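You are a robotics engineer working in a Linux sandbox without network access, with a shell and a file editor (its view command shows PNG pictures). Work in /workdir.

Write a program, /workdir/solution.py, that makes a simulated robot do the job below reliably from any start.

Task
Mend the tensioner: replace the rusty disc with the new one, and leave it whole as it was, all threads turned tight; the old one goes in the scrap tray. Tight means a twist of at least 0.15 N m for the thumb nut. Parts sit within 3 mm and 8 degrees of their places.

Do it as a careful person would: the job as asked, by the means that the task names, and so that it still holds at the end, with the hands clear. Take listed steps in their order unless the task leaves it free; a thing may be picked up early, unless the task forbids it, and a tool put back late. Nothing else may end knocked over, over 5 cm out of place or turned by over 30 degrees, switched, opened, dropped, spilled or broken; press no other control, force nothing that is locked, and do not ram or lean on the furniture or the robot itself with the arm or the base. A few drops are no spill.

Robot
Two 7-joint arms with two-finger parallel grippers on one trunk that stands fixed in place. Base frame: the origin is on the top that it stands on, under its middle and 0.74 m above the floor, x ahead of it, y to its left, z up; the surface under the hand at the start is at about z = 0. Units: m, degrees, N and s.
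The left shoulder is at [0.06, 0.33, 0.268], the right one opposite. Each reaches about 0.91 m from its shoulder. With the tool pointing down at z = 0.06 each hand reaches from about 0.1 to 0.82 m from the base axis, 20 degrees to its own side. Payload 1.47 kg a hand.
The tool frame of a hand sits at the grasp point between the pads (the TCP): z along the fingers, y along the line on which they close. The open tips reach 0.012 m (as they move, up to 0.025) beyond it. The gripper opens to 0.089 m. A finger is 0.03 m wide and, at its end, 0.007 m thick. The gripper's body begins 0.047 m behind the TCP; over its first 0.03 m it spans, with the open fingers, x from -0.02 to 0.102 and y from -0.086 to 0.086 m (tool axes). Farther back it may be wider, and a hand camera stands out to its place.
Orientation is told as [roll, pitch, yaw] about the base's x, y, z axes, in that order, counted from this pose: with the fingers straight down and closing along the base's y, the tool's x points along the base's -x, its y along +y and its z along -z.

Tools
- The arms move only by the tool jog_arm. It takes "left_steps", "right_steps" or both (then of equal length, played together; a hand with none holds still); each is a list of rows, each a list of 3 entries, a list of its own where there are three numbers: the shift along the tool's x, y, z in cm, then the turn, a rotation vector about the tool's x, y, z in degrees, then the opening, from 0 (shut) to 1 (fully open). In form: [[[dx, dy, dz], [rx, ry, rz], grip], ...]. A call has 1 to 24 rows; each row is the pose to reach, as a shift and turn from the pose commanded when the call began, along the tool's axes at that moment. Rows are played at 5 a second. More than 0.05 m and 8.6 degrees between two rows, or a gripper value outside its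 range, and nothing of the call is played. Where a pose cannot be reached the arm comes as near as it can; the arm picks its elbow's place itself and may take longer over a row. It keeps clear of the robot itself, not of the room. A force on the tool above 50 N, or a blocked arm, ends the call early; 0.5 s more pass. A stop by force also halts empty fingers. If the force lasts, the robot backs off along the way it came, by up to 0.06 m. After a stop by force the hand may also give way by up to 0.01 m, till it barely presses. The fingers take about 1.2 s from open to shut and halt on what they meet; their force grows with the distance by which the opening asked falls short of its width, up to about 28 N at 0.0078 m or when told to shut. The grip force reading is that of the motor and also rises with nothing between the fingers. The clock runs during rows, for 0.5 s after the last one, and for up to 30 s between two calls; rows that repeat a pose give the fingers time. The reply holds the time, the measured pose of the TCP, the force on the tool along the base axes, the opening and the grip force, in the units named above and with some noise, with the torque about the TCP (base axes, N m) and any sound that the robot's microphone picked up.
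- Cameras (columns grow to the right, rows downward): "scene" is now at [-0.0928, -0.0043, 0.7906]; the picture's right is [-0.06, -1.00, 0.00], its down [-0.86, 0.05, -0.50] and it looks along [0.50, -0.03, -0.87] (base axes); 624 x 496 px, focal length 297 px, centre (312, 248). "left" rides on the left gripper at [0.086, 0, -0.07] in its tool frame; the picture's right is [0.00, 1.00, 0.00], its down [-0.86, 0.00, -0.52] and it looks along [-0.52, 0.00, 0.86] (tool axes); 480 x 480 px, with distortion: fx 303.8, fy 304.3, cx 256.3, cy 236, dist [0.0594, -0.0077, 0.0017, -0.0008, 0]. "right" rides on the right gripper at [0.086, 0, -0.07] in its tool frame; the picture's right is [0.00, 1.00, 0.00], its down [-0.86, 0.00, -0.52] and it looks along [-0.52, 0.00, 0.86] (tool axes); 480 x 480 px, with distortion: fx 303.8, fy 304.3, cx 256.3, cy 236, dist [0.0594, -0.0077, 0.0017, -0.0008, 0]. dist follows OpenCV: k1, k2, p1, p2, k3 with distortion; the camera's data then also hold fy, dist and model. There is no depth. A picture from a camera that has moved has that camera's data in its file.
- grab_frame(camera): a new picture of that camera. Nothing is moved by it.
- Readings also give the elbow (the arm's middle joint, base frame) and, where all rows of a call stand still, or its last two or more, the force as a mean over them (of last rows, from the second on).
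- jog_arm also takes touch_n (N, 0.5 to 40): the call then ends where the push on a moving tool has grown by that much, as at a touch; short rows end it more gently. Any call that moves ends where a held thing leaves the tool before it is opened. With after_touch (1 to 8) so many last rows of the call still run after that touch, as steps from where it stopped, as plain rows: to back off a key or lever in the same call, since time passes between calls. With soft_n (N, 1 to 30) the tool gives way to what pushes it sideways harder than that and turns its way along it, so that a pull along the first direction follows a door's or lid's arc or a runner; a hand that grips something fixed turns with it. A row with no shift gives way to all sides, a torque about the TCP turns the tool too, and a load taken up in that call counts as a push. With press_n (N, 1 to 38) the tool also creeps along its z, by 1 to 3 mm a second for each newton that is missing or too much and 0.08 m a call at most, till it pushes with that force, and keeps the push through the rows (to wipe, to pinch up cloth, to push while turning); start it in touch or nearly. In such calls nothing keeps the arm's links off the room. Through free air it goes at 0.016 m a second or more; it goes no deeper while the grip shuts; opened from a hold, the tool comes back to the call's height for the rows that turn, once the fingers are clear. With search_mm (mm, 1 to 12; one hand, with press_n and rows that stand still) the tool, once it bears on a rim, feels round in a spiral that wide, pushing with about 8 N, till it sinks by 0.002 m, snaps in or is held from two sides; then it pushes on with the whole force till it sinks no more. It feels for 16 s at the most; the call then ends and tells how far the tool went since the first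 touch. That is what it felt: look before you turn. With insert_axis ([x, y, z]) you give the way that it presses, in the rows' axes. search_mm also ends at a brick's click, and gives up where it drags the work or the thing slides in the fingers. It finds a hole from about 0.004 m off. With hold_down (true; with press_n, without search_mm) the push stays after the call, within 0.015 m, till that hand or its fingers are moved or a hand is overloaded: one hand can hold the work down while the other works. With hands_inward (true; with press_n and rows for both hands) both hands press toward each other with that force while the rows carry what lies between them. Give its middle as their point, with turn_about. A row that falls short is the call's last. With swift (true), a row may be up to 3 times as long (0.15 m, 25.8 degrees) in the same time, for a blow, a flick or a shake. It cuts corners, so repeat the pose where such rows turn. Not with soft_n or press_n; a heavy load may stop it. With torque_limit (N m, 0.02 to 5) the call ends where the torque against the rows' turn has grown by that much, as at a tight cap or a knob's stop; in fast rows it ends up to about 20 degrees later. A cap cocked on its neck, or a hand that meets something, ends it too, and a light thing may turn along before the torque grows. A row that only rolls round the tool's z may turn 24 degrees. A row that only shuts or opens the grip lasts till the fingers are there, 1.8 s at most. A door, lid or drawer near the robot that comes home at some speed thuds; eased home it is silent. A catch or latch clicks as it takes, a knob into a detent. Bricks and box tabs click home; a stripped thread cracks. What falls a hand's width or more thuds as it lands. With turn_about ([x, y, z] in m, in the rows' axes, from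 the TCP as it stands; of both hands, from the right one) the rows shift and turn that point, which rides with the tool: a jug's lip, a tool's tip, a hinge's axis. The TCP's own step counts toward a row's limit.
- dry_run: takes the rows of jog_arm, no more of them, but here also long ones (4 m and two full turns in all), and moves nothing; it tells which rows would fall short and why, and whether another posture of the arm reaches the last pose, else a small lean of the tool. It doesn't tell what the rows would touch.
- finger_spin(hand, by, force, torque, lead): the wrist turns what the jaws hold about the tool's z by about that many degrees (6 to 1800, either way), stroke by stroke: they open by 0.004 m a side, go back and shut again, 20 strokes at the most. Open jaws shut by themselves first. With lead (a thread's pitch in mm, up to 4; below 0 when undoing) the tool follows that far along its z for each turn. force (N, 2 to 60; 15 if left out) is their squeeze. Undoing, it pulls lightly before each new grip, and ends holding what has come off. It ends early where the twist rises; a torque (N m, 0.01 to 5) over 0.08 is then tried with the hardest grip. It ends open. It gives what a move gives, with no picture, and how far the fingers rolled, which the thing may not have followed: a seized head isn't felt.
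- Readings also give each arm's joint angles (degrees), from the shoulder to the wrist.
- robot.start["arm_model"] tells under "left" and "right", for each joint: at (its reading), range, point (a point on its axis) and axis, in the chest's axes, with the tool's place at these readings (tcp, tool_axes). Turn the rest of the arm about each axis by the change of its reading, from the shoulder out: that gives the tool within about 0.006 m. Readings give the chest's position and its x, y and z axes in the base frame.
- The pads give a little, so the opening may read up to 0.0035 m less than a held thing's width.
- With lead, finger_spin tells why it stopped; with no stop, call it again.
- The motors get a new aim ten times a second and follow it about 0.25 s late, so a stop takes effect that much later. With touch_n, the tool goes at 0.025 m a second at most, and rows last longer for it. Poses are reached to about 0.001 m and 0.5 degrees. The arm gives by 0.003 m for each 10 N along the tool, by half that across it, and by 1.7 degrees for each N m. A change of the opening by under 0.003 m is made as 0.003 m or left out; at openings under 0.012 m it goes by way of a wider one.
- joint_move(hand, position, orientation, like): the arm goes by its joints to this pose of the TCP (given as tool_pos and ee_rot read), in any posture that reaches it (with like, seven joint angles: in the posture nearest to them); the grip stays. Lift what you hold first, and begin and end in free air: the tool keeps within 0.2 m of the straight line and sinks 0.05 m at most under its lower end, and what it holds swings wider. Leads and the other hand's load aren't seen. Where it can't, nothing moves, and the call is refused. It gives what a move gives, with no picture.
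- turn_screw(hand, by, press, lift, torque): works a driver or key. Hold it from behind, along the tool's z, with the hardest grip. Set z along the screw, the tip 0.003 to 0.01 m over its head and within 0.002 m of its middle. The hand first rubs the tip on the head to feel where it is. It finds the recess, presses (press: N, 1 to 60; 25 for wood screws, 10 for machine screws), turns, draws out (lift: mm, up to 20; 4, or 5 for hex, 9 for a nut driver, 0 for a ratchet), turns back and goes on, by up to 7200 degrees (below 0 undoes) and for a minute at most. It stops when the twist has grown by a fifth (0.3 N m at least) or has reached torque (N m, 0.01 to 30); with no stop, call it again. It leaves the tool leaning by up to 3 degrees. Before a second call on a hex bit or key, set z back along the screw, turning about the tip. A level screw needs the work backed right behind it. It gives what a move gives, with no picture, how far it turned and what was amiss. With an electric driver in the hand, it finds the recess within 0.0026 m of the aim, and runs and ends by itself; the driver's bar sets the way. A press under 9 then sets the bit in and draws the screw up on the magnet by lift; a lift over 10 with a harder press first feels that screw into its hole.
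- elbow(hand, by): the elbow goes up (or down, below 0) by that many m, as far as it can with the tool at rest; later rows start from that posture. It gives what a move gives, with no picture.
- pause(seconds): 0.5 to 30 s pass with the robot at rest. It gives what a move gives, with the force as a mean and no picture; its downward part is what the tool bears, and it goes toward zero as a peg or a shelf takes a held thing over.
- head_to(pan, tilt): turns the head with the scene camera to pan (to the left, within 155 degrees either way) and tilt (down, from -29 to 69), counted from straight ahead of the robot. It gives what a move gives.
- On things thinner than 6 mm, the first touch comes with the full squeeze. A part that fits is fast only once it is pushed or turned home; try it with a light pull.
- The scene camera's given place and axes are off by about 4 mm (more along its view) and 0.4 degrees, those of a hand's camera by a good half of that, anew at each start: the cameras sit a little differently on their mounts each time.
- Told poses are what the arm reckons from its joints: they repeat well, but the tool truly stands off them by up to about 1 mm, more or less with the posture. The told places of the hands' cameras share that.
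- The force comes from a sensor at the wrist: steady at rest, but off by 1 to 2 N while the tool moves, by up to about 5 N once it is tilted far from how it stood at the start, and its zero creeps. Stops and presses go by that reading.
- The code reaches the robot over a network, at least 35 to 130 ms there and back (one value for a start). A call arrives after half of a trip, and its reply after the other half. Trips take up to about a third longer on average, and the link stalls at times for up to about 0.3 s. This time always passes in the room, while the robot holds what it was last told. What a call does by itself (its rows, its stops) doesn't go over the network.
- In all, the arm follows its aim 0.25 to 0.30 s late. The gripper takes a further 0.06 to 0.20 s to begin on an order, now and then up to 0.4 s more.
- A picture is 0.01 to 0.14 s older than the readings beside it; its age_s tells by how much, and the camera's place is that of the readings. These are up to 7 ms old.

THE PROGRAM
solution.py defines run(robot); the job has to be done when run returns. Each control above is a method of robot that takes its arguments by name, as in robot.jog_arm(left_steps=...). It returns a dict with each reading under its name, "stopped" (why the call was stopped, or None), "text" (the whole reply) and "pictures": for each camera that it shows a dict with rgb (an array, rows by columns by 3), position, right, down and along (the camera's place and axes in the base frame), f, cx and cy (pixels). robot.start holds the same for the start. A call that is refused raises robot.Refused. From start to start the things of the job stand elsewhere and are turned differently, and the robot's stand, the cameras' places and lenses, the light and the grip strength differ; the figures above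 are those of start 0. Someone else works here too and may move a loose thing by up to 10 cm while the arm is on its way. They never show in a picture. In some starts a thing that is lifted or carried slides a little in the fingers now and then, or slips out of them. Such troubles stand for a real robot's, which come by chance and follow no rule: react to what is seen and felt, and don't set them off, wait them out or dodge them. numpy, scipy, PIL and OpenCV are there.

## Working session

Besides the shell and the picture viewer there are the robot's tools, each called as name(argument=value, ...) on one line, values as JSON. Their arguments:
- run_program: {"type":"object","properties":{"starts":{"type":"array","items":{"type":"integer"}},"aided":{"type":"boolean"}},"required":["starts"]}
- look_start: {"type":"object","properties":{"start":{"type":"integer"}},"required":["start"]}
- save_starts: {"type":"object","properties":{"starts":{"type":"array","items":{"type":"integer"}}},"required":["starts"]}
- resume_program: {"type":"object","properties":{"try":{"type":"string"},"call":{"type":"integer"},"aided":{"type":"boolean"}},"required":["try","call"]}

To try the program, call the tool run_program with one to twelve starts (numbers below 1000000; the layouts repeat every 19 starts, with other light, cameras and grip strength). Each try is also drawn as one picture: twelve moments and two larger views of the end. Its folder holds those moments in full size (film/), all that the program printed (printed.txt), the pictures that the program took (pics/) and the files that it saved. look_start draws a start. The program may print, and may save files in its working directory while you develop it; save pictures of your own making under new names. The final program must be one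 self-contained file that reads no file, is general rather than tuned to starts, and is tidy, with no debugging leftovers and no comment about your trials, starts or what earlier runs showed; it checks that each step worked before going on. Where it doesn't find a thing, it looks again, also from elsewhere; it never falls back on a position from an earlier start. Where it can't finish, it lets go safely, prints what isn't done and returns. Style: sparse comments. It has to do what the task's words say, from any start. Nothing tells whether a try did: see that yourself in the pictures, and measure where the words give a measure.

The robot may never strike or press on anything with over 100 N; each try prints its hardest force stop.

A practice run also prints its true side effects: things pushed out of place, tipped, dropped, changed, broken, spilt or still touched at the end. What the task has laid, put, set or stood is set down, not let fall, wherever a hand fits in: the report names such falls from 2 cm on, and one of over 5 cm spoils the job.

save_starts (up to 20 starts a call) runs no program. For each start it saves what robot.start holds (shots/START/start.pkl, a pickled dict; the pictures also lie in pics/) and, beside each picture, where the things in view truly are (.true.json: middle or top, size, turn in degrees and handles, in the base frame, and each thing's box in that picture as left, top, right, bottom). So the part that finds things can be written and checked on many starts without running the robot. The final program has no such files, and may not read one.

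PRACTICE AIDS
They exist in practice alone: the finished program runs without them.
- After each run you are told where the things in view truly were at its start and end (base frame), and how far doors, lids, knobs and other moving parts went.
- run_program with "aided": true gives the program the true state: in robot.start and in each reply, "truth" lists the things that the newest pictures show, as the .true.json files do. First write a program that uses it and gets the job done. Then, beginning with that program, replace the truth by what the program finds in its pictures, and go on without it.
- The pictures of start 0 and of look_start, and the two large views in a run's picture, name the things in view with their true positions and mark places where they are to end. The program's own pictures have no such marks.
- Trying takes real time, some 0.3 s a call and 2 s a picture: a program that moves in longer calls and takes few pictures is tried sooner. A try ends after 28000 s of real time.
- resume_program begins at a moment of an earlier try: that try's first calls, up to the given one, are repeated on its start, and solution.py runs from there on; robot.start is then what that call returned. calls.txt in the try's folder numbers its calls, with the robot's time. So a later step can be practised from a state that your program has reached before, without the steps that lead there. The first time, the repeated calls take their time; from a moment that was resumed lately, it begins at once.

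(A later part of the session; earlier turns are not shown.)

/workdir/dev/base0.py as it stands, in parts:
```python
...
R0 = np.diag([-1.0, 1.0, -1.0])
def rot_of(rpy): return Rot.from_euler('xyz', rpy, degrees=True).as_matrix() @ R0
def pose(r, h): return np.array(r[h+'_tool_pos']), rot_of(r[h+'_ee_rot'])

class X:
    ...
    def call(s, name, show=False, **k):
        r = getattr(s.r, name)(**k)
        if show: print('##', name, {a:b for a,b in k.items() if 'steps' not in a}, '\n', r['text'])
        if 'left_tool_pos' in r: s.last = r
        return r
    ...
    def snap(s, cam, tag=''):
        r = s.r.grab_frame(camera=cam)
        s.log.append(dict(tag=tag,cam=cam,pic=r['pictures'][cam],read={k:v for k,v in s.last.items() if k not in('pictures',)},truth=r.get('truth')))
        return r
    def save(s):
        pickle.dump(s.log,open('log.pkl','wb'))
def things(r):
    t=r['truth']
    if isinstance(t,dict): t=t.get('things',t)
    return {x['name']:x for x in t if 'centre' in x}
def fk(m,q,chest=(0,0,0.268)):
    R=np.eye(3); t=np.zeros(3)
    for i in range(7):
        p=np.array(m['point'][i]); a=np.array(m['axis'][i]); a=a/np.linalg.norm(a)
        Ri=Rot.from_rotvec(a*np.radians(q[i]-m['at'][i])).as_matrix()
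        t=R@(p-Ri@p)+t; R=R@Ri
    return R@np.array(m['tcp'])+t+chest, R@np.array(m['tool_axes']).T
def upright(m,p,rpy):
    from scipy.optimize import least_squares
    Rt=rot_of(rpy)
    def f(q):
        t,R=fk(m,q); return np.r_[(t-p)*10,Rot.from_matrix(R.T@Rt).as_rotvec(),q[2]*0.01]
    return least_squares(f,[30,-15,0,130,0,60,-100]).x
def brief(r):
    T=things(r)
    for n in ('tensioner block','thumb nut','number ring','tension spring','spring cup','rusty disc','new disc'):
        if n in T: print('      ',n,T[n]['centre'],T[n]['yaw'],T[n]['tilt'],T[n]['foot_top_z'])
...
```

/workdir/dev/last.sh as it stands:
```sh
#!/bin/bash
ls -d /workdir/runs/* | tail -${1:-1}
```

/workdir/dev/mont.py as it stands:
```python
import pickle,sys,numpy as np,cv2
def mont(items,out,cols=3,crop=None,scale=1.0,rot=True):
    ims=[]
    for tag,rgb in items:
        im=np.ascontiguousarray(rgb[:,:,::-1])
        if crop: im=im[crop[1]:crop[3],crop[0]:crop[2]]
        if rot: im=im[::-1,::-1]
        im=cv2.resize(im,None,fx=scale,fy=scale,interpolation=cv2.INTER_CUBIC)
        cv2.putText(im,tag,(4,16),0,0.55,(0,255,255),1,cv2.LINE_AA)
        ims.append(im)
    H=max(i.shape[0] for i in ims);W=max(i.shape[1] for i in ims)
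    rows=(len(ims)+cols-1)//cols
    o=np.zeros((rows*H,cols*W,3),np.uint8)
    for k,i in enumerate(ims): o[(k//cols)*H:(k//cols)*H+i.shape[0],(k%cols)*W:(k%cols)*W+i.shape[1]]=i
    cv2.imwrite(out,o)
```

```bash
cd /workdir; sed -e 's/(0, 0, 20) //; s/go left //; s/ \[[-0-9., ]*\] t / t /' $(dev/last.sh)/printed.txt | grep -v -e 'tensioner block .0.32, 0.036, 0.048. -100.0' -e 'None F.*gap 0.0[45]' -e 'new disc .0.422, -0.098, 0.019' -e 'rusty disc .0.32, 0.036, 0.053' -e torque -e 'joint angles'| cut -c1-170
```

```text
clock: 2.0
right_tool_pos: [0.3628, -0.33, 0.4253]
right_ee_rot: [0.2, 0.0, -40.1]
right_force: [0.4, -0.4, 0.1]
right_finger_gap: 0.0888
right_gripper_force: 0.0
[ 4.85083805e+01 -1.28749220e+01 -2.09640654e-19  1.35348723e+02
  7.83651307e-04  5.75200210e+01 -1.11494525e+02]
[0.32  0.036 0.14 ] -> [0.32, 0.0362, 0.1404] [0.3, 0.3, 20.0] None F [0.2, -0.2, 0.0] gap 0.0399 0.1 t 5.3
[0.32   0.036  0.1138] -> [0.3198, 0.0352, 0.114] [0.1, -0.2, 20.0] None F [-0.2, 0.4, 0.0] gap 0.0399 0.1 t 6.3
clock: 80.3
left_tool_pos: [0.3205, 0.0358, 0.1169]
left_ee_rot: [-0.5, 0.0, -70.5]
left_force: [-0.2, 0.2, 0.0]
left_mean force: [-0.13, 0.0, 0.1]
left_finger_gap: 0.0359
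left_gripper_force: 0.0
fingers rolled: -991.0
strokes: 7
clock: 152.6
left_tool_pos: [0.32, 0.0361, 0.1193]
left_ee_rot: [0.1, -0.3, -70.4]
left_force: [-0.1, -0.1, 0.2]
left_mean force: [0.0, -0.04, 0.26]
left_finger_gap: 0.0349
left_gripper_force: 0.0
fingers rolled: -900.0
strokes: 6
clock: 183.0
left_tool_pos: [0.3202, 0.0357, 0.1247]
left_ee_rot: [0.3, -0.1, -70.5]
left_force: [-0.2, 0.0, -0.2]
left_finger_gap: 0.0225
left_gripper_force: 27.8
fingers rolled: -360.0
strokes: 3
stopped: it has come off its thread and is still held
[0.3202 0.0357 0.135 ] [0.3, -0.1, -70.5] -> [0.3204, 0.0356, 0.1355] [0.3, -0.2, -70.5] None F [0.1, 0.3, -0.5] gap 0.0225 28.0 t 184.0
[0.3202 0.0357 0.135 ] (0, 0, 110) -> [0.3203, 0.0358, 0.1346] [0.1, -0.1, 109.9] None F [-0.2, 0.2, -0.2] gap 0.0225 27.9 t 189.3
[0.32  0.036 0.135] -> [0.3198, 0.0362, 0.1356] [0.0, -0.1, 20.4] None F [0.1, 0.0, -0.2] gap 0.0225 27.5 t 192.5
       thumb nut [0.32, 0.036, 0.115] 88.0 1 [0.109, 0.121]
       number ring [0.32, 0.036, 0.083] -99.0 0 [0.078, 0.087]
       spring cup [0.32, 0.036, 0.06] -100.0 0 [0.055, 0.064]
[0.433  0.157  0.1304] -> [0.4343, 0.1566, 0.1301] [0.0, -0.2, 19.9] None F [0.3, 0.0, 0.0] gap 0.0225 27.8 t 194.5
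[0.433  0.157  0.0554] -> [0.4315, 0.1569, 0.0546] [-0.2, 0.3, 19.9] None F [0.0, -0.1, -0.3] gap 0.0225 27.9 t 195.9
[0.433  0.157  0.0414] -> [0.4323, 0.1565, 0.0515] [-0.2, 0.3, 19.9] stopped in row 4 (left hand): the force on the tool changed by as much as was asked; the commanded po
clock: 203.4
left_tool_pos: [0.4355, 0.1571, 0.0424]
left_ee_rot: [0.1, 0.4, 19.7]
left_force: [-0.5, 0.4, 0.4]
left_mean force: [-1.23, 0.31, 4.91]
left_finger_gap: 0.0225
left_gripper_force: 27.8
left joints allow a turn about the tool's z of: [40.0, -350.0]
the left tool went since the first touch: [0.003, 0.0007, -0.009]
stopped in row 4 (left hand): it sank and bears again, or is held from two sides; the commanded pose is now the measured one
[0.4355 0.1571 0.0414] -> [0.4359, 0.1569, 0.0424] [0.2, 0.4, 19.7] stopped in row 2 (left hand): the force on the tool changed by as much as was asked; the commanded pos
       thumb nut [0.435, 0.157, 0.022] 87.0 0 [0.016, 0.028]
       number ring [0.32, 0.036, 0.083] -99.0 0 [0.078, 0.087]
       spring cup [0.32, 0.036, 0.06] -100.0 0 [0.055, 0.064]
grip 0.0357 0.2 [-0.1, 0.3, 0.0] [0.4359, 0.1569, 0.0424] 206.1
[0.4359 0.1569 0.135 ] -> [0.4355, 0.157, 0.1351] [-0.2, 0.0, 20.2] None F [-0.2, 0.2, 0.1] gap 0.0357 0.0 t 207.6
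       thumb nut [0.435, 0.157, 0.022] 87.0 0 [0.016, 0.028]
       number ring [0.32, 0.036, 0.083] -99.0 0 [0.078, 0.087]
       spring cup [0.32, 0.036, 0.06] -100.0 0 [0.055, 0.064]
grip 0.0353 27.5 [0.2, -0.3, 0.1] [0.3202, 0.0361, 0.1006] 212.0
[0.32   0.036  0.1273] -> [0.32, 0.0363, 0.1279] [-0.2, 0.0, 20.1] None F [-0.3, 0.1, -0.1] gap 0.0353 28.3 t 213.0
       thumb nut [0.435, 0.157, 0.022] 87.0 0 [0.016, 0.028]
       number ring [0.32, 0.036, 0.11] -99.0 0 [0.105, 0.114]
       tension spring [0.32, 0.036, 0.068] -100.0 0 [0.058, 0.078]
       spring cup [0.32, 0.036, 0.06] -100.0 0 [0.055, 0.064]
[0.383  0.157  0.1273] -> [0.3829, 0.157, 0.1265] [0.2, -0.1, 20.1] None F [0.0, -0.2, 0.1] gap 0.0353 27.7 t 214.8
[0.383  0.157  0.0523] -> [0.3825, 0.1571, 0.0524] [-0.2, 0.3, 20.1] None F [-0.2, 0.2, 0.0] gap 0.0353 27.9 t 216.2
[0.383  0.157  0.0383] -> [0.3837, 0.1565, 0.0386] [0.3, 0.1, 20.1] stopped in row 9 (left hand): the force on the tool changed by as much as was asked; the commanded pos
       thumb nut [0.435, 0.157, 0.022] 87.0 0 [0.016, 0.028]
       number ring [0.383, 0.157, 0.021] -99.0 0 [0.016, 0.025]
       spring cup [0.32, 0.036, 0.06] -100.0 0 [0.055, 0.064]
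grip 0.0473 0.1 [-0.1, -0.1, 0.0] [0.3837, 0.1565, 0.0385] 219.9
       thumb nut [0.435, 0.157, 0.022] 87.0 0 [0.016, 0.028]
       number ring [0.383, 0.157, 0.021] -99.0 0 [0.016, 0.025]
       tension spring [0.32, 0.036, 0.068] -100.0 0 [0.058, 0.078]
       spring cup [0.32, 0.036, 0.06] -100.0 0 [0.055, 0.064]
[0.32  0.036 0.135] -> [0.3204, 0.0359, 0.1359] [-0.2, 0.0, 20.0] None F [0.1, 0.1, 0.0] gap 0.0393 0.0 t 223.3
[0.32   0.036  0.0813] -> [0.3195, 0.0361, 0.0812] [0.0, 0.1, 20.0] None F [-0.3, 0.2, 0.1] gap 0.0393 0.0 t 224.5
grip 0.0248 28.7 [-0.1, -0.2, 0.3] [0.3195, 0.0361, 0.0813] 225.7
[0.32   0.036  0.1303] -> [0.3206, 0.0361, 0.1299] [0.0, 0.1, 20.1] None F [-0.1, -0.1, -0.3] gap 0.0248 28.1 t 226.9
       thumb nut [0.435, 0.157, 0.022] 87.0 0 [0.016, 0.028]
       number ring [0.383, 0.157, 0.021] -99.0 0 [0.016, 0.025]
       tension spring [0.321, 0.037, 0.117] -100.0 0 [0.107, 0.127]
       spring cup [0.321, 0.036, 0.108] -100.0 0 [0.104, 0.113]
[0.333  0.157  0.1303] -> [0.3332, 0.1568, 0.1306] [0.3, 0.0, 20.0] None F [0.1, -0.2, -0.4] gap 0.0248 27.5 t 228.7
[0.333  0.157  0.0553] -> [0.3332, 0.1568, 0.0553] [-0.2, 0.0, 20.0] None F [0.1, -0.1, 0.0] gap 0.0248 27.8 t 230.0
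[0.333  0.157  0.0413] -> [0.333, 0.1565, 0.0513] [-0.2, 0.0, 20.0] stopped in row 4 (left hand): the force on the tool changed by as much as was asked; the commanded pos
clock: 237.0
left_tool_pos: [0.3302, 0.1579, 0.0426]
left_ee_rot: [0.2, 0.0, 20.1]
left_force: [0.1, 0.3, 0.6]
left_mean force: [-0.73, 0.37, 5.12]
left_finger_gap: 0.0248
left_gripper_force: 27.7
left joints allow a turn about the tool's z of: [50.0, -310.0]
the left tool went since the first touch: [-0.0035, 0.0016, -0.009]
stopped in row 4 (left hand): it sank and bears again, or is held from two sides; the commanded pose is now the measured one
[0.3302 0.1579 0.0413] -> [0.3303, 0.1577, 0.0426] [0.2, -0.1, 20.0] stopped in row 2 (left hand): the force on the tool changed by as much as was asked; the commanded po
       thumb nut [0.434, 0.158, 0.022] 87.0 0 [0.016, 0.028]
       number ring [0.382, 0.158, 0.021] -99.0 0 [0.016, 0.025]
       tension spring [0.33, 0.159, 0.029] -100.0 0 [0.019, 0.039]
       spring cup [0.331, 0.158, 0.021] -100.0 0 [0.016, 0.025]
grip 0.0367 0.0 [-0.1, -0.2, -0.1] [0.3303, 0.1577, 0.0425] 239.2
[0.3303 0.1577 0.135 ] -> [0.3298, 0.1581, 0.135] [0.1, -0.1, 20.1] None F [0.2, 0.0, 0.1] gap 0.0367 0.0 t 240.7
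       thumb nut [0.434, 0.158, 0.022] 87.0 0 [0.016, 0.028]
       number ring [0.382, 0.158, 0.021] -99.0 0 [0.016, 0.025]
       tension spring [0.33, 0.159, 0.029] -100.0 0 [0.019, 0.039]
       spring cup [0.331, 0.158, 0.021] -100.0 0 [0.016, 0.025]
grip 0.0319 27.4 [-0.1, 0.0, 0.6] [0.3199, 0.036, 0.0753] 244.9
[0.32   0.036  0.1297] -> [0.3205, 0.0361, 0.1307] [0.3, -0.1, 19.6] None F [-0.2, -0.1, -0.2] gap 0.0319 27.6 t 246.1
       thumb nut [0.434, 0.158, 0.022] 87.0 0 [0.016, 0.028]
       number ring [0.382, 0.158, 0.021] -99.0 0 [0.016, 0.025]
       tension spring [0.33, 0.159, 0.029] -100.0 0 [0.019, 0.039]
       spring cup [0.331, 0.158, 0.021] -100.0 0 [0.016, 0.025]
       rusty disc [0.321, 0.036, 0.108] -101.0 0 [0.105, 0.11]
[ 0.298  -0.133   0.1297] -> [0.2985, -0.1334, 0.1299] [-0.4, 0.1, 20.3] None F [0.0, 0.1, 0.0] gap 0.0319 27.9 t 248.1
[ 0.298  -0.133   0.0377] -> [0.2976, -0.1321, 0.0369] [0.1, -0.2, 19.8] None F [-0.3, -0.2, -0.1] gap 0.0319 27.5 t 249.7
[ 0.298  -0.133   0.0287] -> [0.2984, -0.1332, 0.0294] [0.0, -0.2, 19.8] None F [0.0, -0.3, 0.9] gap 0.0319 28.3 t 251.4
grip 0.0441 0.0 [-0.2, -0.1, 0.3] [0.2983, -0.1332, 0.0294] 252.6
grip 0.0315 27.9 [-0.3, 0.0, 0.4] [0.4214, -0.098, 0.0415] 263.1
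[ 0.422  -0.098   0.1297] -> [0.4225, -0.0975, 0.1297] [0.1, 0.1, 20.2] None F [0.0, -0.2, -0.2] gap 0.0315 28.0 t 264.5
       thumb nut [0.434, 0.158, 0.022] 87.0 0 [0.016, 0.028]
       number ring [0.382, 0.158, 0.021] -99.0 0 [0.016, 0.025]
       spring cup [0.331, 0.158, 0.021] -100.0 0 [0.016, 0.025]
       rusty disc [0.299, -0.133, 0.007] -100.0 0 [0.004, 0.009]
       new disc [0.423, -0.097, 0.107] -79.0 0 [0.104, 0.109]
[0.32   0.036  0.1297] -> [0.3201, 0.035, 0.1291] [0.0, -0.1, 20.2] None F [0.4, 0.2, 0.0] gap 0.0315 28.2 t 266.5
[0.32   0.036  0.1247] -> [0.3194, 0.0362, 0.1246] [0.0, -0.1, 19.7] None F [-0.1, 0.1, 0.1] gap 0.0315 27.9 t 267.4
[0.32   0.036  0.0747] -> [0.32, 0.0355, 0.0766] [-0.1, -0.1, 20.2] stopped in row 3 (left hand): the force on the tool changed by as much as was asked; the commanded pos
       thumb nut [0.434, 0.158, 0.022] 87.0 0 [0.016, 0.028]
       number ring [0.382, 0.158, 0.021] -99.0 0 [0.016, 0.025]
       tension spring [0.33, 0.159, 0.029] -100.0 0 [0.019, 0.039]
       spring cup [0.331, 0.158, 0.021] -100.0 0 [0.016, 0.025]
       rusty disc [0.299, -0.133, 0.007] -100.0 0 [0.004, 0.009]
       new disc [0.321, 0.036, 0.054] -79.0 0 [0.051, 0.056]
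grip 0.0443 0.0 [-0.1, 0.1, 0.3] [0.32, 0.0355, 0.0767] 275.2
[0.333 0.157 0.135] -> [0.3334, 0.1571, 0.1351] [0.0, 0.0, 19.8] None F [-0.1, -0.1, -0.1] gap 0.0397 0.0 t 278.1
[0.333  0.157  0.0423] -> [0.332, 0.1574, 0.0421] [0.2, 0.1, 20.3] None F [-0.5, -0.2, 0.1] gap 0.0397 0.1 t 279.6
grip 0.0248 27.3 [0.0, 0.4, 0.6] [0.3323, 0.1574, 0.0423] 281.0
[0.333  0.157  0.1303] -> [0.3329, 0.1568, 0.1304] [0.1, 0.2, 19.8] None F [-0.1, -0.4, -0.5] gap 0.0248 27.9 t 282.4
[0.32   0.036  0.1303] -> [0.3201, 0.0354, 0.1307] [-0.4, 0.0, 19.8] None F [0.1, 0.1, -0.2] gap 0.0248 27.3 t 284.1
[0.32   0.036  0.1253] -> [0.32, 0.0365, 0.1254] [0.1, -0.2, 20.3] None F [0.2, 0.1, -0.2] gap 0.0248 27.8 t 285.1
[0.32   0.036  0.0803] -> [0.3215, 0.0365, 0.1207] [0.1, -0.3, 20.3] stopped in row 4 (left hand): the force on the tool changed by as much as was asked; the commanded po
clock: 302.2
left_tool_pos: [0.3217, 0.0376, 0.0813]
left_ee_rot: [-0.6, 0.4, 20.2]
left_force: [0.5, -0.1, 0.5]
left_mean force: [1.06, 0.48, 3.56]
left_finger_gap: 0.0248
left_gripper_force: 27.8
left joints allow a turn about the tool's z of: [60.0, -280.0]
the left tool went since the first touch: [0.0004, 0.0014, 0.0]
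stopped in row 4 (left hand): it sank and bears again, or is held from two sides; the commanded pose is now the measured one
[0.3217 0.0376 0.0803] -> [0.3218, 0.0375, 0.0813] [-0.3, 0.3, 20.1] stopped in row 2 (left hand): the force on the tool changed by as much as was asked; the commanded po
       thumb nut [0.434, 0.157, 0.022] 87.0 0 [0.016, 0.028]
       number ring [0.382, 0.157, 0.021] -99.0 0 [0.016, 0.025]
       tension spring [0.32, 0.038, 0.068] -102.0 1 [0.058, 0.078]
       spring cup [0.32, 0.037, 0.06] -102.0 1 [0.055, 0.064]
       rusty disc [0.299, -0.133, 0.007] -100.0 0 [0.004, 0.009]
       new disc [0.321, 0.036, 0.053] -80.0 1 [0.05, 0.055]
grip 0.0367 0.2 [-0.1, -0.3, 0.3] [0.3217, 0.0375, 0.0812] 304.4
[0.32  0.036 0.135] -> [0.3201, 0.0363, 0.1358] [-0.3, 0.3, 20.1] None F [0.1, -0.1, 0.2] gap 0.0367 0.0 t 305.5
       thumb nut [0.434, 0.157, 0.022] 87.0 0 [0.016, 0.028]
       number ring [0.382, 0.157, 0.021] -99.0 0 [0.016, 0.025]
       tension spring [0.32, 0.038, 0.068] -102.0 0 [0.058, 0.078]
       spring cup [0.32, 0.037, 0.06] -102.0 0 [0.055, 0.064]
       rusty disc [0.299, -0.133, 0.007] -100.0 0 [0.004, 0.009]
       new disc [0.321, 0.036, 0.053] -80.0 0 [0.05, 0.055]
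grip 0.0353 27.8 [-0.4, 0.2, 0.4] [0.3837, 0.1577, 0.0394] 310.3
[0.383  0.157  0.1273] -> [0.3835, 0.1567, 0.1281] [0.1, 0.0, 20.1] None F [-0.1, -0.1, -0.1] gap 0.0353 28.2 t 311.6
[0.32   0.036  0.1273] -> [0.319, 0.0357, 0.1264] [-0.1, 0.1, 20.1] None F [0.0, 0.0, 0.0] gap 0.0353 28.3 t 313.4
[0.32   0.036  0.1223] -> [0.3204, 0.0357, 0.1228] [-0.1, 0.0, 20.1] None F [-0.1, 0.0, 0.2] gap 0.0353 27.8 t 314.4
[0.32   0.036  0.1003] -> [0.3208, 0.0365, 0.1016] [-0.1, 0.0, 20.1] stopped in row 13 (left hand): the force on the tool changed by as much as was asked; the commanded p
       thumb nut [0.434, 0.157, 0.022] 87.0 0 [0.016, 0.028]
       number ring [0.32, 0.036, 0.083] -99.0 0 [0.078, 0.087]
       tension spring [0.32, 0.038, 0.068] -102.0 0 [0.058, 0.078]
       spring cup [0.32, 0.037, 0.06] -102.0 0 [0.055, 0.064]
       rusty disc [0.299, -0.133, 0.007] -100.0 0 [0.004, 0.009]
       new disc [0.321, 0.036, 0.053] -80.0 0 [0.05, 0.055]
grip 0.0473 0.1 [0.1, -0.1, 0.3] [0.3209, 0.0364, 0.1015] 318.6
       thumb nut [0.434, 0.157, 0.022] 87.0 0 [0.016, 0.028]
       number ring [0.32, 0.036, 0.083] -99.0 0 [0.078, 0.087]
       spring cup [0.32, 0.037, 0.06] -102.0 0 [0.055, 0.064]
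       rusty disc [0.299, -0.133, 0.007] -100.0 0 [0.004, 0.009]
       new disc [0.321, 0.036, 0.053] -80.0 0 [0.05, 0.055]
[0.433 0.157 0.135] -> [0.4337, 0.1568, 0.1343] [-0.1, 0.0, 20.1] None F [0.0, 0.0, 0.3] gap 0.0384 0.1 t 321.9
[0.433  0.157  0.0424] -> [0.4321, 0.157, 0.0423] [0.1, 0.2, 20.0] None F [0.3, 0.2, 0.3] gap 0.0384 0.2 t 323.4
grip 0.0225 27.5 [0.3, -0.1, 0.5] [0.4329, 0.1569, 0.0422] 324.6
[0.433  0.157  0.1304] -> [0.4324, 0.1572, 0.131] [-0.1, -0.1, 20.0] None F [-0.1, 0.0, -0.3] gap 0.0225 28.2 t 326.0
[0.32   0.036  0.1304] -> [0.3193, 0.0357, 0.1296] [0.3, -0.2, 20.0] None F [-0.1, 0.0, -0.5] gap 0.0225 27.5 t 327.9
[0.32   0.036  0.1254] -> [0.3207, 0.037, 0.1251] [-0.2, 0.1, 20.0] None F [0.2, -0.3, -0.1] gap 0.0225 28.2 t 328.9
[0.32   0.036  0.1164] -> [0.32, 0.0358, 0.1216] [-0.2, 0.1, 20.0] stopped in row 4 (left hand): the force on the tool changed by as much as was asked; the commanded pose
       thumb nut [0.322, 0.037, 0.102] 87.0 0 [0.096, 0.108]
       number ring [0.32, 0.036, 0.083] -99.0 0 [0.078, 0.087]
       spring cup [0.32, 0.037, 0.06] -102.0 0 [0.055, 0.064]
       rusty disc [0.299, -0.133, 0.007] -100.0 0 [0.004, 0.009]
       new disc [0.321, 0.036, 0.053] -80.0 0 [0.05, 0.055]
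clock: 390.1
left_tool_pos: [0.3203, 0.0359, 0.119]
left_ee_rot: [0.1, 0.0, -20.6]
left_force: [0.5, 0.0, 0.0]
left_mean force: [0.32, 0.06, -0.03]
left_finger_gap: 0.0349
left_gripper_force: 0.0
fingers rolled: 940.0
strokes: 6
       thumb nut [0.32, 0.036, 0.096] -133.0 0 [0.09, 0.102]
       number ring [0.321, 0.037, 0.083] -99.0 0 [0.078, 0.087]
       spring cup [0.321, 0.036, 0.06] -101.0 0 [0.055, 0.064]
       rusty disc [0.299, -0.133, 0.007] -100.0 0 [0.004, 0.009]
       new disc [0.32, 0.037, 0.053] -80.0 0 [0.05, 0.055]
clock: 450.0
left_tool_pos: [0.3206, 0.0358, 0.1169]
left_ee_rot: [-0.1, 0.0, -20.9]
left_force: [0.5, 0.5, -0.2]
left_mean force: [0.43, 0.02, -0.67]
left_finger_gap: 0.0349
left_gripper_force: 0.0
fingers rolled: 900.0
strokes: 6
       thumb nut [0.32, 0.036, 0.094] 47.0 0 [0.088, 0.1]
       number ring [0.321, 0.037, 0.083] -99.0 0 [0.078, 0.087]
       spring cup [0.321, 0.036, 0.06] -101.0 0 [0.055, 0.064]
       rusty disc [0.299, -0.133, 0.007] -100.0 0 [0.004, 0.009]
       new disc [0.32, 0.037, 0.053] -80.0 0 [0.05, 0.055]
clock: 493.4
left_tool_pos: [0.3208, 0.0361, 0.1146]
left_ee_rot: [0.2, 0.0, 147.7]
left_force: [0.6, 0.2, 0.3]
left_mean force: [0.46, 0.13, 0.0]
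left_finger_gap: 0.0349
left_gripper_force: 0.0
fingers rolled: 363.0
strokes: 5
       tensioner block [0.32, 0.036, 0.048] -101.0 0 [0.0, 0.096]
       thumb nut [0.32, 0.036, 0.093] 34.0 0 [0.087, 0.099]
       number ring [0.321, 0.037, 0.082] -100.0 0 [0.078, 0.087]
       tension spring [0.321, 0.038, 0.068] -102.0 0 [0.058, 0.078]
       spring cup [0.321, 0.036, 0.059] -102.0 0 [0.055, 0.064]
       rusty disc [0.299, -0.133, 0.007] -100.0 0 [0.004, 0.009]
       new disc [0.32, 0.037, 0.052] -82.0 0 [0.05, 0.055]
```

```bash
cd /workdir; cat > dev/e4.py <<'EOF'
class A:
    def __init__(s,x): s.x=x; s.sync()
    def sync(s): s.p,s.R=pose(s.x.last,'left')
    def play(s,way,**k):
        rows=[[list(s.R.T@(p-s.p)*100),list(Rot.from_matrix(s.R.T@R).as_rotvec(degrees=True)),g/0.0888] for p,R,g in way]
        r=s.x.call('jog_arm',left_steps=rows,**k)
        if r['stopped']: s.sync()
        else: s.p,s.R=np.array(way[-1][0]),way[-1][1]
        s.g=way[-1][2]
        return r
    def go(s,p,rpy,g,step=0.03,tag=None,hold=0,**k):
        p=np.array(p,float); R=rot_of(rpy); rv=Rot.from_matrix(s.R.T@R).as_rotvec()
        n=int(max(1,np.ceil(np.linalg.norm(p-s.p)/step),np.ceil(np.degrees(np.linalg.norm(rv))/8)))
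        way=[(s.p+(p-s.p)*(i+1)/n,s.R@Rot.from_rotvec(rv*(i+1)/n).as_matrix(),g) for i in range(n)]
        way+=way[-1:]*hold
        for i in range(0,len(way),24): r=s.play(way[i:i+24],**k)
        if tag is not None: print(tag,np.round(p*1000,1),'err',np.round((np.array(r['left_tool_pos'])-p)*1000,1),np.round(np.array(r['left_ee_rot'])-rpy,1),r['clock'])
        return r
    def roll(s,deg,dz,g,pre,rate=24,**k):
        n=int(np.ceil(abs(deg)/rate)); rows=[[[0,0,0],[0,0,0],g/0.0888]]*pre+[[[0,0,dz*100*(i+1)/n],[0,0,deg*(i+1)/n],g/0.0888] for i in range(n)]
        r=s.x.call('jog_arm',left_steps=rows,**k)
        if r['stopped']: s.sync()
        else: s.p=s.p+s.R[:,2]*dz; s.R=s.R@Rot.from_rotvec([0,0,deg],degrees=True).as_matrix()
        print('roll',deg,r['left_tool_pos'],r['left_ee_rot'],r['left_force'],r['left_torque'],r['left_finger_gap'],r['left_joint angles'],r['clock'],r['stopped'])
        return r
def run(robot):
    x = X(robot); M=robot.start['arm_model']
    T = things(robot.start)
    b = np.array(T['tensioner block']['centre'])[:2]
    q=[0,-30,0,112,0,98,-140]; p,R=fk(M['right'],q); rpy=Rot.from_matrix(R@R0).as_euler('xyz',degrees=True)
    r=x.call('joint_move',hand='right',position=list(p),orientation=list(rpy),like=q); print(r['stopped'],r['right_joint angles'])
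    Y=(0,0,20)
    p=[b[0],b[1],0.22]; q=upright(M['left'],p,Y)
    r=x.call('joint_move',hand='left',position=p,orientation=list(Y),like=list(q)); print(r['stopped'],r['left_joint angles'])
    a=A(x); a.p=np.array(p); a.R=rot_of(Y); G=0.0888
    x.snap('left','survey'); x.snap('scene','scene')
    for dx,z,yaw in ((0,0.125,-20),(0.02,0.16,20),(0,0.125,70),(0,0.125,130),(0,0.125,20)):
        a.go([b[0]+dx,b[1],z],(0,0,yaw),G,tag='view',hold=1); x.snap('left','cal')
    for d in ((0.05,0),(0,0.05),(-0.05,0),(0,-0.05)):
        a.go([b[0]+d[0],b[1]+d[1],0.15],Y,G)
        for z in (0.15,0.14,0.135,0.133,0.131): a.go([b[0],b[1],z],Y,G,tag=str(d))
    for k in (1,2,3,4,3,2,1,0): a.go([b[0]+0.0002*k,b[1],0.131],Y,G,tag='x')
    for k in (1,2,3,4,3,2,1,0): a.go([b[0],b[1]+0.0002*k,0.131],Y,G,tag='y')
    a.go([b[0],b[1],0.135],(0,0,-10),0.034); a.go([b[0],b[1],0.1138],(0,0,-10),0.034)
    for i in range(4):
        a.roll(-170,-0.00047,0.0,3)
        a.roll(170,0,0.032,3)
    brief(x.snap('left','spun'))
    a.go([b[0],b[1],0.15],(0,0,-10),0.034)
    x.save()
EOF
cat dev/base0.py dev/e4.py > solution.py
```

```text
(no output)
```

run_program(starts=[12,1], aided=true)

```text
start 12: the program ran to its end; ended at 84 s after 66 calls; force stops 0; side effects: none; picture: runs/005_start12/film.png
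truly, at the start (base frame, m): tensioner block middle [0.302, 0.101, 0.048], turned -95.0 degrees; new disc middle [0.303, -0.096, 0.019], turned -115.0 degrees; spring cup middle [0.302, 0.101, 0.059], turned -95.0 degrees; number ring middle [0.302, 0.101, 0.082], turned -95.0 degrees; thumb nut middle [0.302, 0.101, 0.093], turned -95.0 degrees; rusty disc middle [0.302, 0.101, 0.053], turned -95.0 degrees; scrap tray top [0.198, -0.033, 0.004], turned -90.0 degrees; short frame clamp middle [0.338, 0.412, 0.007], turned -102.0 degrees; tensioner leaflet middle [0.493, 0.022, 0.133], turned -89.0 degrees; parts board middle [0.258, 0.257, 0.013], turned 0.0 degrees; long frame clamp middle [0.198, 0.412, 0.007], turned -2.0 degrees; patchwork strip middle [0.353, 0.587, 0.027], turned -90.0 degrees; spare disc holder middle [0.303, -0.096, 0.013], turned -115.0 degrees; scrap tray middle [0.198, -0.033, 0.009], turned -90.0 degrees; border frame middle [0.213, 0.587, 0.018], turned -90.0 degrees
truly, at the end (base frame, m): tensioner block middle [0.302, 0.101, 0.048], turned -95.0 degrees; new disc middle [0.303, -0.096, 0.019], turned -115.0 degrees; spring cup middle [0.302, 0.101, 0.06], turned -95.0 degrees; tension spring middle [0.302, 0.101, 0.068], turned -95.0 degrees; number ring middle [0.302, 0.101, 0.083], turned -95.0 degrees; thumb nut middle [0.302, 0.101, 0.095], turned -141.0 degrees; rusty disc middle [0.302, 0.101, 0.053], turned -95.0 degrees; scrap tray top [0.198, -0.033, 0.004], turned -90.0 degrees; tensioner leaflet middle [0.493, 0.022, 0.133], turned -89.0 degrees; parts board middle [0.258, 0.257, 0.013], turned 0.0 degrees; scrap tray middle [0.198, -0.033, 0.009], turned -90.0 degrees; spare disc holder middle [0.303, -0.096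, 0.013], turned -115.0 degrees; short frame clamp middle [0.338, 0.412, 0.007], turned -102.0 degrees; long frame clamp middle [0.198, 0.412, 0.007], turned -2.0 degrees
rr [0.3 0.  0.2] [0.1 0.  0.1] 44.5
x [302.8 101.  131. ] err [0.1 0.  0.2] [0.1 0.  0.1] 45.3
x [302.6 101.  131. ] err [0.3 0.  0.2] [0.1 0.  0.1] 46.1
x [302.4 101.  131. ] err [0.5 0.  0.2] [0.1 0.  0.1] 46.9
x [302.2 101.  131. ] err [-0.2 -0.3  0.1] [0.1 0.  0.1] 47.7
x [302. 101. 131.] err [ 0.1 -0.3  0.1] [0.1 0.  0.1] 48.5
y [302.  101.2 131. ] err [ 0.1 -0.5  0.1] [0.1 0.  0.1] 49.2
y [302.  101.4 131. ] err [ 0.1 -0.7  0.1] [0.1 0.  0.1] 50.0
y [302.  101.6 131. ] err [ 0.1 -0.9  0.1] [0.1 0.  0.1] 50.8
y [302.  101.8 131. ] err [0.  0.1 0.2] [0.1 0.  0.1] 51.6
y [302.  101.6 131. ] err [0.  0.2 0.1] [0.1 0.  0.1] 52.4
y [302.  101.4 131. ] err [ 0.  -0.6 -0.1] [0.1 0.  0.1] 53.2
y [302.  101.2 131. ] err [ 0.1 -0.3  0. ] [0.1 0.  0.1] 54.0
y [302. 101. 131.] err [ 0.1 -0.1  0. ] [0.1 0.  0.1] 54.8
roll -170 [0.3013, 0.1007, 0.1141] [0.0, -0.1, 160.4] [-3.1, -0.5, 0.7] [-0.08, 0.13, -0.03] 0.0244 [25.1, -16.7, 19.0, 153.9, 8.1, 42.3, 17.7] 60.3 None
roll 170 [0.3021, 0.101, 0.1142] [-0.1, -0.1, -10.2] [0.0, -0.1, -0.1] [0.01, 0.0, 0.01] 0.0324 [48.4, -15.9, -5.2, 154.0, -2.1, 41.7, -145.2] 63.5 None
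roll -170 [0.3013, 0.1009, 0.1146] [-0.1, -0.2, 160.1] [-3.1, -0.7, 0.5] [0.05, 0.0, -0.01] 0.0244 [24.2, -16.6, 19.9, 153.6, 8.2, 42.7, 17.4] 66.9 None
roll 170 [0.3022, 0.1007, 0.1148] [0.0, -0.1, -10.1] [0.2, 0.0, -0.1] [0.01, 0.02, 0.01] 0.0324 [47.6, -15.9, -4.3, 153.8, -1.8, 41.9, -145.3] 70.1 None
roll -170 [0.3012, 0.1009, 0.115] [0.0, -0.2, 160.3] [-3.3, -0.5, 0.5] [0.07, -0.04, -0.02] 0.0224 [23.7, -16.9, 20.3, 153.7, 8.7, 42.7, 17.1] 73.3 None
roll 170 [0.3021, 0.1006, 0.1151] [-0.1, -0.1, -10.4] [0.1, -0.2, -0.1] [0.04, 0.02, 0.01] 0.0316 [47.4, -16.0, -4.1, 153.9, -1.7, 41.9, -145.7] 76.3 None
roll -170 [0.301, 0.1009, 0.1158] [-0.1, -0.1, 160.1] [-3.9, -0.1, 1.4] [-0.02, 0.13, -0.02] 0.0237 [23.3, -17.1, 20.9, 153.6, 8.7, 42.8, 17.0] 79.5 None
roll 170 [0.3021, 0.1008, 0.1157] [0.1, -0.1, -10.3] [-0.1, -0.2, -0.5] [0.02, -0.03, -0.01] 0.0316 [47.0, -16.0, -3.6, 153.8, -1.7, 42.2, -145.5] 82.7 None
       tensioner block [0.302, 0.101, 0.048] -95.0 0 [0.0, 0.096]
       thumb nut [0.302, 0.101, 0.095] -141.0 0 [0.089, 0.101]
       number ring [0.302, 0.101, 0.083] -95.0 0 [0.078, 0.087]
       tension spring [0.302, 0.101, 0.068] -95.0 0 [0.058, 0.078]
       spring cup [0.302, 0.101, 0.06] -95.0 0 [0.055, 0.064]
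       rusty disc [0.302, 0.101, 0.053] -95.0 0 [0.05, 0.055]
       new disc [0.303, -0.096, 0.019] -115.0 0 [0.016, 0.021]

start 1: the program ran to its end; ended at 82 s after 66 calls; force stops 0; side effects: none; picture: runs/005_start1/film.png
truly, at the start (base frame, m): tensioner block middle [0.179, 0.044, 0.048], turned -75.0 degrees; new disc middle [0.316, 0.081, 0.019], turned -63.0 degrees; number ring middle [0.179, 0.044, 0.082], turned -75.0 degrees; thumb nut middle [0.179, 0.044, 0.093], turned -75.0 degrees; scrap tray top [0.298, -0.033, 0.004], turned -90.0 degrees; tensioner leaflet middle [0.599, 0.138, 0.133], turned -86.0 degrees; parts board middle [0.358, 0.257, 0.013], turned 0.0 degrees; short frame clamp middle [0.438, 0.412, 0.007], turned -102.0 degrees; scrap tray middle [0.298, -0.033, 0.009], turned -90.0 degrees; long frame clamp middle [0.298, 0.412, 0.007], turned -2.0 degrees; spare disc holder middle [0.316, 0.081, 0.013], turned -63.0 degrees; patchwork strip middle [0.453, 0.587, 0.027], turned -90.0 degrees; border frame middle [0.313, 0.587, 0.018], turned -90.0 degrees
truly, at the end (base frame, m): tensioner block middle [0.179, 0.044, 0.048], turned -75.0 degrees; spring cup middle [0.179, 0.044, 0.06], turned -75.0 degrees; tension spring middle [0.179, 0.044, 0.068], turned -75.0 degrees; number ring middle [0.179, 0.044, 0.083], turned -75.0 degrees; thumb nut middle [0.179, 0.044, 0.095], turned -115.0 degrees; rusty disc middle [0.179, 0.044, 0.053], turned -75.0 degrees; scrap tray top [0.298, -0.033, 0.004], turned -90.0 degrees; scrap tray middle [0.298, -0.033, 0.009], turned -90.0 degrees; spare disc holder middle [0.316, 0.081, 0.013], turned -63.0 degrees; parts board middle [0.358, 0.257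, 0.013], turned 0.0 degrees; long frame clamp middle [0.298, 0.412, 0.007], turned -2.0 degrees; tensioner leaflet middle [0.599, 0.138, 0.133], turned -86.0 degrees
-0.5] [0.  0.1 0. ] 41.0
x [179.8  44.  131. ] err [ 0.2 -0.5 -0.4] [0.  0.1 0. ] 41.8
x [179.6  44.  131. ] err [ 0.4 -0.4 -0.4] [0.  0.1 0. ] 42.7
x [179.4  44.  131. ] err [ 0.6 -0.4 -0.4] [0.  0.1 0. ] 43.5
x [179.2  44.  131. ] err [ 0.2  0.4 -0.4] [0.  0.1 0. ] 44.3
x [179.  44. 131.] err [ 0.4  0.4 -0.4] [0.  0.1 0. ] 45.2
y [179.   44.2 131. ] err [ 0.4  0.2 -0.5] [0.  0.1 0. ] 46.0
y [179.   44.4 131. ] err [ 0.4  0.  -0.5] [0.  0.1 0. ] 46.8
y [179.   44.6 131. ] err [ 0.4 -0.2 -0.5] [0.  0.1 0. ] 47.7
y [179.   44.8 131. ] err [ 0.4 -0.4 -0.5] [0.  0.1 0. ] 48.5
y [179.   44.6 131. ] err [ 0.4 -0.2 -0.4] [0.  0.1 0. ] 49.3
y [179.   44.4 131. ] err [ 0.4  0.  -0.5] [0.  0.1 0. ] 50.2
y [179.   44.2 131. ] err [ 0.4  0.2 -0.4] [0.  0.1 0. ] 51.0
y [179.  44. 131.] err [ 0.4  0.4 -0.5] [0.  0.1 0. ] 51.8
roll -170 [0.1798, 0.0437, 0.1145] [0.1, 0.2, 160.3] [1.9, -2.8, 0.1] [0.09, -0.04, -0.02] 0.0224 [43.7, -22.8, 25.0, 158.0, 13.7, 43.4, 37.3] 57.5 None
roll 170 [0.1783, 0.044, 0.1142] [-0.1, -0.2, -10.3] [-0.4, -0.4, -0.1] [0.06, -0.06, 0.0] 0.0319 [70.8, -21.0, -3.4, 158.4, -2.0, 42.5, -121.2] 60.8 None
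roll -170 [0.1794, 0.0438, 0.1147] [0.0, 0.0, 160.1] [1.2, -0.1, 0.5] [0.06, -0.01, -0.03] 0.0235 [43.6, -22.7, 25.1, 157.8, 13.7, 43.8, 37.1] 64.2 None
roll 170 [0.1791, 0.0443, 0.1148] [-0.2, 0.0, -10.1] [-0.3, -0.6, -0.1] [0.08, -0.05, 0.0] 0.0328 [70.9, -21.2, -3.7, 158.3, -1.8, 42.6, -121.4] 67.4 None
roll -170 [0.1791, 0.0439, 0.1155] [0.0, 0.1, 160.2] [0.2, -0.5, 0.2] [0.06, -0.09, -0.03] 0.0244 [43.5, -22.9, 25.3, 157.8, 13.7, 43.9, 37.2] 70.7 None
roll 170 [0.1786, 0.0442, 0.1147] [0.0, -0.3, -10.2] [-0.4, -0.3, -0.1] [0.03, -0.05, 0.0] 0.0323 [72.8, -21.2, -5.5, 158.3, -3.3, 42.7, -120.2] 74.0 None
roll -170 [0.1795, 0.0437, 0.1155] [0.0, 0.2, 160.5] [2.1, -3.5, 0.0] [0.11, -0.05, -0.02] 0.0244 [43.2, -23.0, 25.6, 157.8, 13.9, 43.9, 37.3] 77.4 None
roll 170 [0.1792, 0.0437, 0.1158] [0.2, 0.0, -10.2] [-0.3, -0.7, -0.2] [0.1, -0.05, 0.0] 0.0323 [73.0, -21.0, -5.8, 157.9, -3.2, 43.2, -120.3] 80.5 None
       tensioner block [0.179, 0.044, 0.048] -75.0 0 [0.0, 0.096]
       thumb nut [0.179, 0.044, 0.095] -115.0 0 [0.089, 0.101]
       number ring [0.179, 0.044, 0.083] -75.0 0 [0.078, 0.087]
       tension spring [0.179, 0.044, 0.068] -75.0 0 [0.058, 0.078]
       spring cup [0.179, 0.044, 0.06] -75.0 0 [0.055, 0.064]
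       rusty disc [0.179, 0.044, 0.053] -75.0 0 [0.05, 0.055]
       new disc [0.316, 0.081, 0.019] -63.0 0 [0.016, 0.021]
```

```bash
cd /workdir; cut -c1-200 $(dev/last.sh 2 | head -1)/printed.txt; ls -la --time-style=full-iso $(dev/last.sh 2) | grep -e log.pkl -e solution
```

```text
None [-1.1, -30.1, 0.6, 112.0, 0.3, 97.9, -140.6]
None [67.0, -31.6, 0.4, 147.3, 0.2, 64.4, -92.8]
view [179.  44. 125.] err [-0.3  0.1  0.3] [ 0.  -0.2  0. ] 6.0
view [199.  44. 160.] err [ 0.2  0.1 -0.1] [-0.1  0.   0. ] 7.9
view [179.  44. 125.] err [ 0.3 -0.3 -0.1] [ 0.2 -0.2  0. ] 10.3
view [179.  44. 125.] err [-0.6 -0.1  0.2] [0.  0.1 0.2] 12.8
view [179.  44. 125.] err [-0.1 -0.1  0. ] [-0.2  0.1 -0.1] 16.6
(0.05, 0) [179.  44. 150.] err [-0.4  0.1  0.2] [-0.3 -0.1  0. ] 18.8
(0.05, 0) [179.  44. 140.] err [-0.3  0.4 -0.2] [0.  0.1 0. ] 19.6
(0.05, 0) [179.  44. 135.] err [-0.1  0.   0.1] [0.  0.1 0. ] 20.4
(0.05, 0) [179.  44. 133.] err [-0.1  0.3  0.1] [0.  0.1 0. ] 21.3
(0.05, 0) [179.  44. 131.] err [-0.1  0.1  0. ] [0.  0.1 0. ] 22.2
(0, 0.05) [179.  44. 150.] err [-0.1 -0.6 -0.3] [ 0.   0.  -0.1] 24.4
(0, 0.05) [179.  44. 140.] err [-0.7  0.1 -0.2] [0.  0.1 0. ] 25.2
(0, 0.05) [179.  44. 135.] err [-0.4 -0.1 -0.6] [0.  0.1 0. ] 26.0
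(0, 0.05) [179.  44. 133.] err [-0.3 -0.5 -0.3] [0.  0.1 0. ] 26.9
(0, 0.05) [179.  44. 131.] err [-0.5 -0.1  0.2] [0.  0.1 0. ] 27.7
(-0.05, 0) [179.  44. 150.] err [ 0.9  0.2 -0.1] [0.  0.2 0. ] 29.8
(-0.05, 0) [179.  44. 140.] err [0.  0.5 0.1] [0.  0.1 0. ] 30.6
(-0.05, 0) [179.  44. 135.] err [ 0.2 -0.1 -0.4] [0.  0.1 0. ] 31.4
(-0.05, 0) [179.  44. 133.] err [ 0.2  0.  -0.4] [0.  0.1 0. ] 32.3
(-0.05, 0) [179.  44. 131.] err [0.  0.3 0.3] [0.  0.1 0. ] 33.1
(0, -0.05) [179.  44. 150.] err [ 0.3 -0.3  0.3] [-0.2  0.1  0. ] 35.2
(0, -0.05) [179.  44. 140.] err [-0.5  0.1  0. ] [0.  0.1 0. ] 36.0
(0, -0.05) [179.  44. 135.] err [-0.4 -0.2 -0.4] [0.  0.1 0. ] 36.9
(0, -0.05) [179.  44. 133.] err [-0.4  0.  -0.3] [0.  0.1 0. ] 37.7
(0, -0.05) [179.  44. 131.] err [-0.4  0.1 -0.5] [0.  0.1 0. ] 38.5
x [179.2  44.  131. ] err [-0.5  0.  -0.4] [0.  0.1 0. ] 39.3
x [179.4  44.  131. ] err [ 0.2  0.5 -0.5] [0.  0.1 0. ] 40.2
x [179.6  44.  131. ] err [-0.1  0.5 -0.5] [0.  0.1 0. ] 41.0
x [179.8  44.  131. ] err [ 0.2 -0.5 -0.4] [0.  0.1 0. ] 41.8
x [179.6  44.  131. ] err [ 0.4 -0.4 -0.4] [0.  0.1 0. ] 42.7
x [179.4  44.  131. ] err [ 0.6 -0.4 -0.4] [0.  0.1 0. ] 43.5
x [179.2  44.  131. ] err [ 0.2  0.4 -0.4] [0.  0.1 0. ] 44.3
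x [179.  44. 131.] err [ 0.4  0.4 -0.4] [0.  0.1 0. ] 45.2
y [179.   44.2 131. ] err [ 0.4  0.2 -0.5] [0.  0.1 0. ] 46.0
y [179.   44.4 131. ] err [ 0.4  0.  -0.5] [0.  0.1 0. ] 46.8
y [179.   44.6 131. ] err [ 0.4 -0.2 -0.5] [0.  0.1 0. ] 47.7
y [179.   44.8 131. ] err [ 0.4 -0.4 -0.5] [0.  0.1 0. ] 48.5
y [179.   44.6 131. ] err [ 0.4 -0.2 -0.4] [0.  0.1 0. ] 49.3
y [179.   44.4 131. ] err [ 0.4  0.  -0.5] [0.  0.1 0. ] 50.2
y [179.   44.2 131. ] err [ 0.4  0.2 -0.4] [0.  0.1 0. ] 51.0
y [179.  44. 131.] err [ 0.4  0.4 -0.5] [0.  0.1 0. ] 51.8
roll -170 [0.1798, 0.0437, 0.1145] [0.1, 0.2, 160.3] [1.9, -2.8, 0.1] [0.09, -0.04, -0.02] 0.0224 [43.7, -22.8, 25.0, 158.0, 13.7, 43.4, 37.3] 57.5 None
roll 170 [0.1783, 0.044, 0.1142] [-0.1, -0.2, -10.3] [-0.4, -0.4, -0.1] [0.06, -0.06, 0.0] 0.0319 [70.8, -21.0, -3.4, 158.4, -2.0, 42.5, -121.2] 60.8 None
roll -170 [0.1794, 0.0438, 0.1147] [0.0, 0.0, 160.1] [1.2, -0.1, 0.5] [0.06, -0.01, -0.03] 0.0235 [43.6, -22.7, 25.1, 157.8, 13.7, 43.8, 37.1] 64.2 None
roll 170 [0.1791, 0.0443, 0.1148] [-0.2, 0.0, -10.1] [-0.3, -0.6, -0.1] [0.08, -0.05, 0.0] 0.0328 [70.9, -21.2, -3.7, 158.3, -1.8, 42.6, -121.4] 67.4 None
roll -170 [0.1791, 0.0439, 0.1155] [0.0, 0.1, 160.2] [0.2, -0.5, 0.2] [0.06, -0.09, -0.03] 0.0244 [43.5, -22.9, 25.3, 157.8, 13.7, 43.9, 37.2] 70.7 None
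roll 170 [0.1786, 0.0442, 0.1147] [0.0, -0.3, -10.2] [-0.4, -0.3, -0.1] [0.03, -0.05, 0.0] 0.0323 [72.8, -21.2, -5.5, 158.3, -3.3, 42.7, -120.2] 74.0 None
roll -170 [0.1795, 0.0437, 0.1155] [0.0, 0.2, 160.5] [2.1, -3.5, 0.0] [0.11, -0.05, -0.02] 0.0244 [43.2, -23.0, 25.6, 157.8, 13.9, 43.9, 37.3] 77.4 None
roll 170 [0.1792, 0.0437, 0.1158] [0.2, 0.0, -10.2] [-0.3, -0.7, -0.2] [0.1, -0.05, 0.0] 0.0323 [73.0, -21.0, -5.8, 157.9, -3.2, 43.2, -120.3] 80.5 None
       tensioner block [0.179, 0.044, 0.048] -75.0 0 [0.0, 0.096]
       thumb nut [0.179, 0.044, 0.095] -115.0 0 [0.089, 0.101]
       number ring [0.179, 0.044, 0.083] -75.0 0 [0.078, 0.087]
       tension spring [0.179, 0.044, 0.068] -75.0 0 [0.058, 0.078]
       spring cup [0.179, 0.044, 0.06] -75.0 0 [0.055, 0.064]
       rusty disc [0.179, 0.044, 0.053] -75.0 0 [0.05, 0.055]
       new disc [0.316, 0.081, 0.019] -63.0 0 [0.016, 0.021]
-rw-r--r-- 1 agent agent 5809556 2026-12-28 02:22:36.190569662 +0000 log.pkl
-rw-r--r-- 1 agent agent    6053 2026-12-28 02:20:53.403766279 +0000 solution.py
-rw-r--r-- 1 agent agent 5811591 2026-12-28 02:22:36.606377817 +0000 log.pkl
-rw-r--r-- 1 agent agent    6053 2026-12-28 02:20:53.547300310 +0000 solution.py
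```

```bash
cd /workdir; python3 -c "
import sys; sys.path.insert(0,'dev')
from mont import *
L={e['tag']:e for e in pickle.load(open('runs/004_start0/log.pkl','rb'))}
def c(t,u=224,v=205,w=80,h=115):
    im=L[t]['pic']['rgb'][::-1,::-1]; return (t,im[v-h:v+h,u-w:u+w])
mont([c('bare',224,250),c('bare side',224,250),c('before disc',224,250),c('before cup',224,250),c('before ring',224,250),c('over post new'),c('over post cup'),c('over post ring'),c('over post nut'),c('lift disc')],'v/a.png',5,scale=2.3,rot=False)
"
```

```text
(no output)
```

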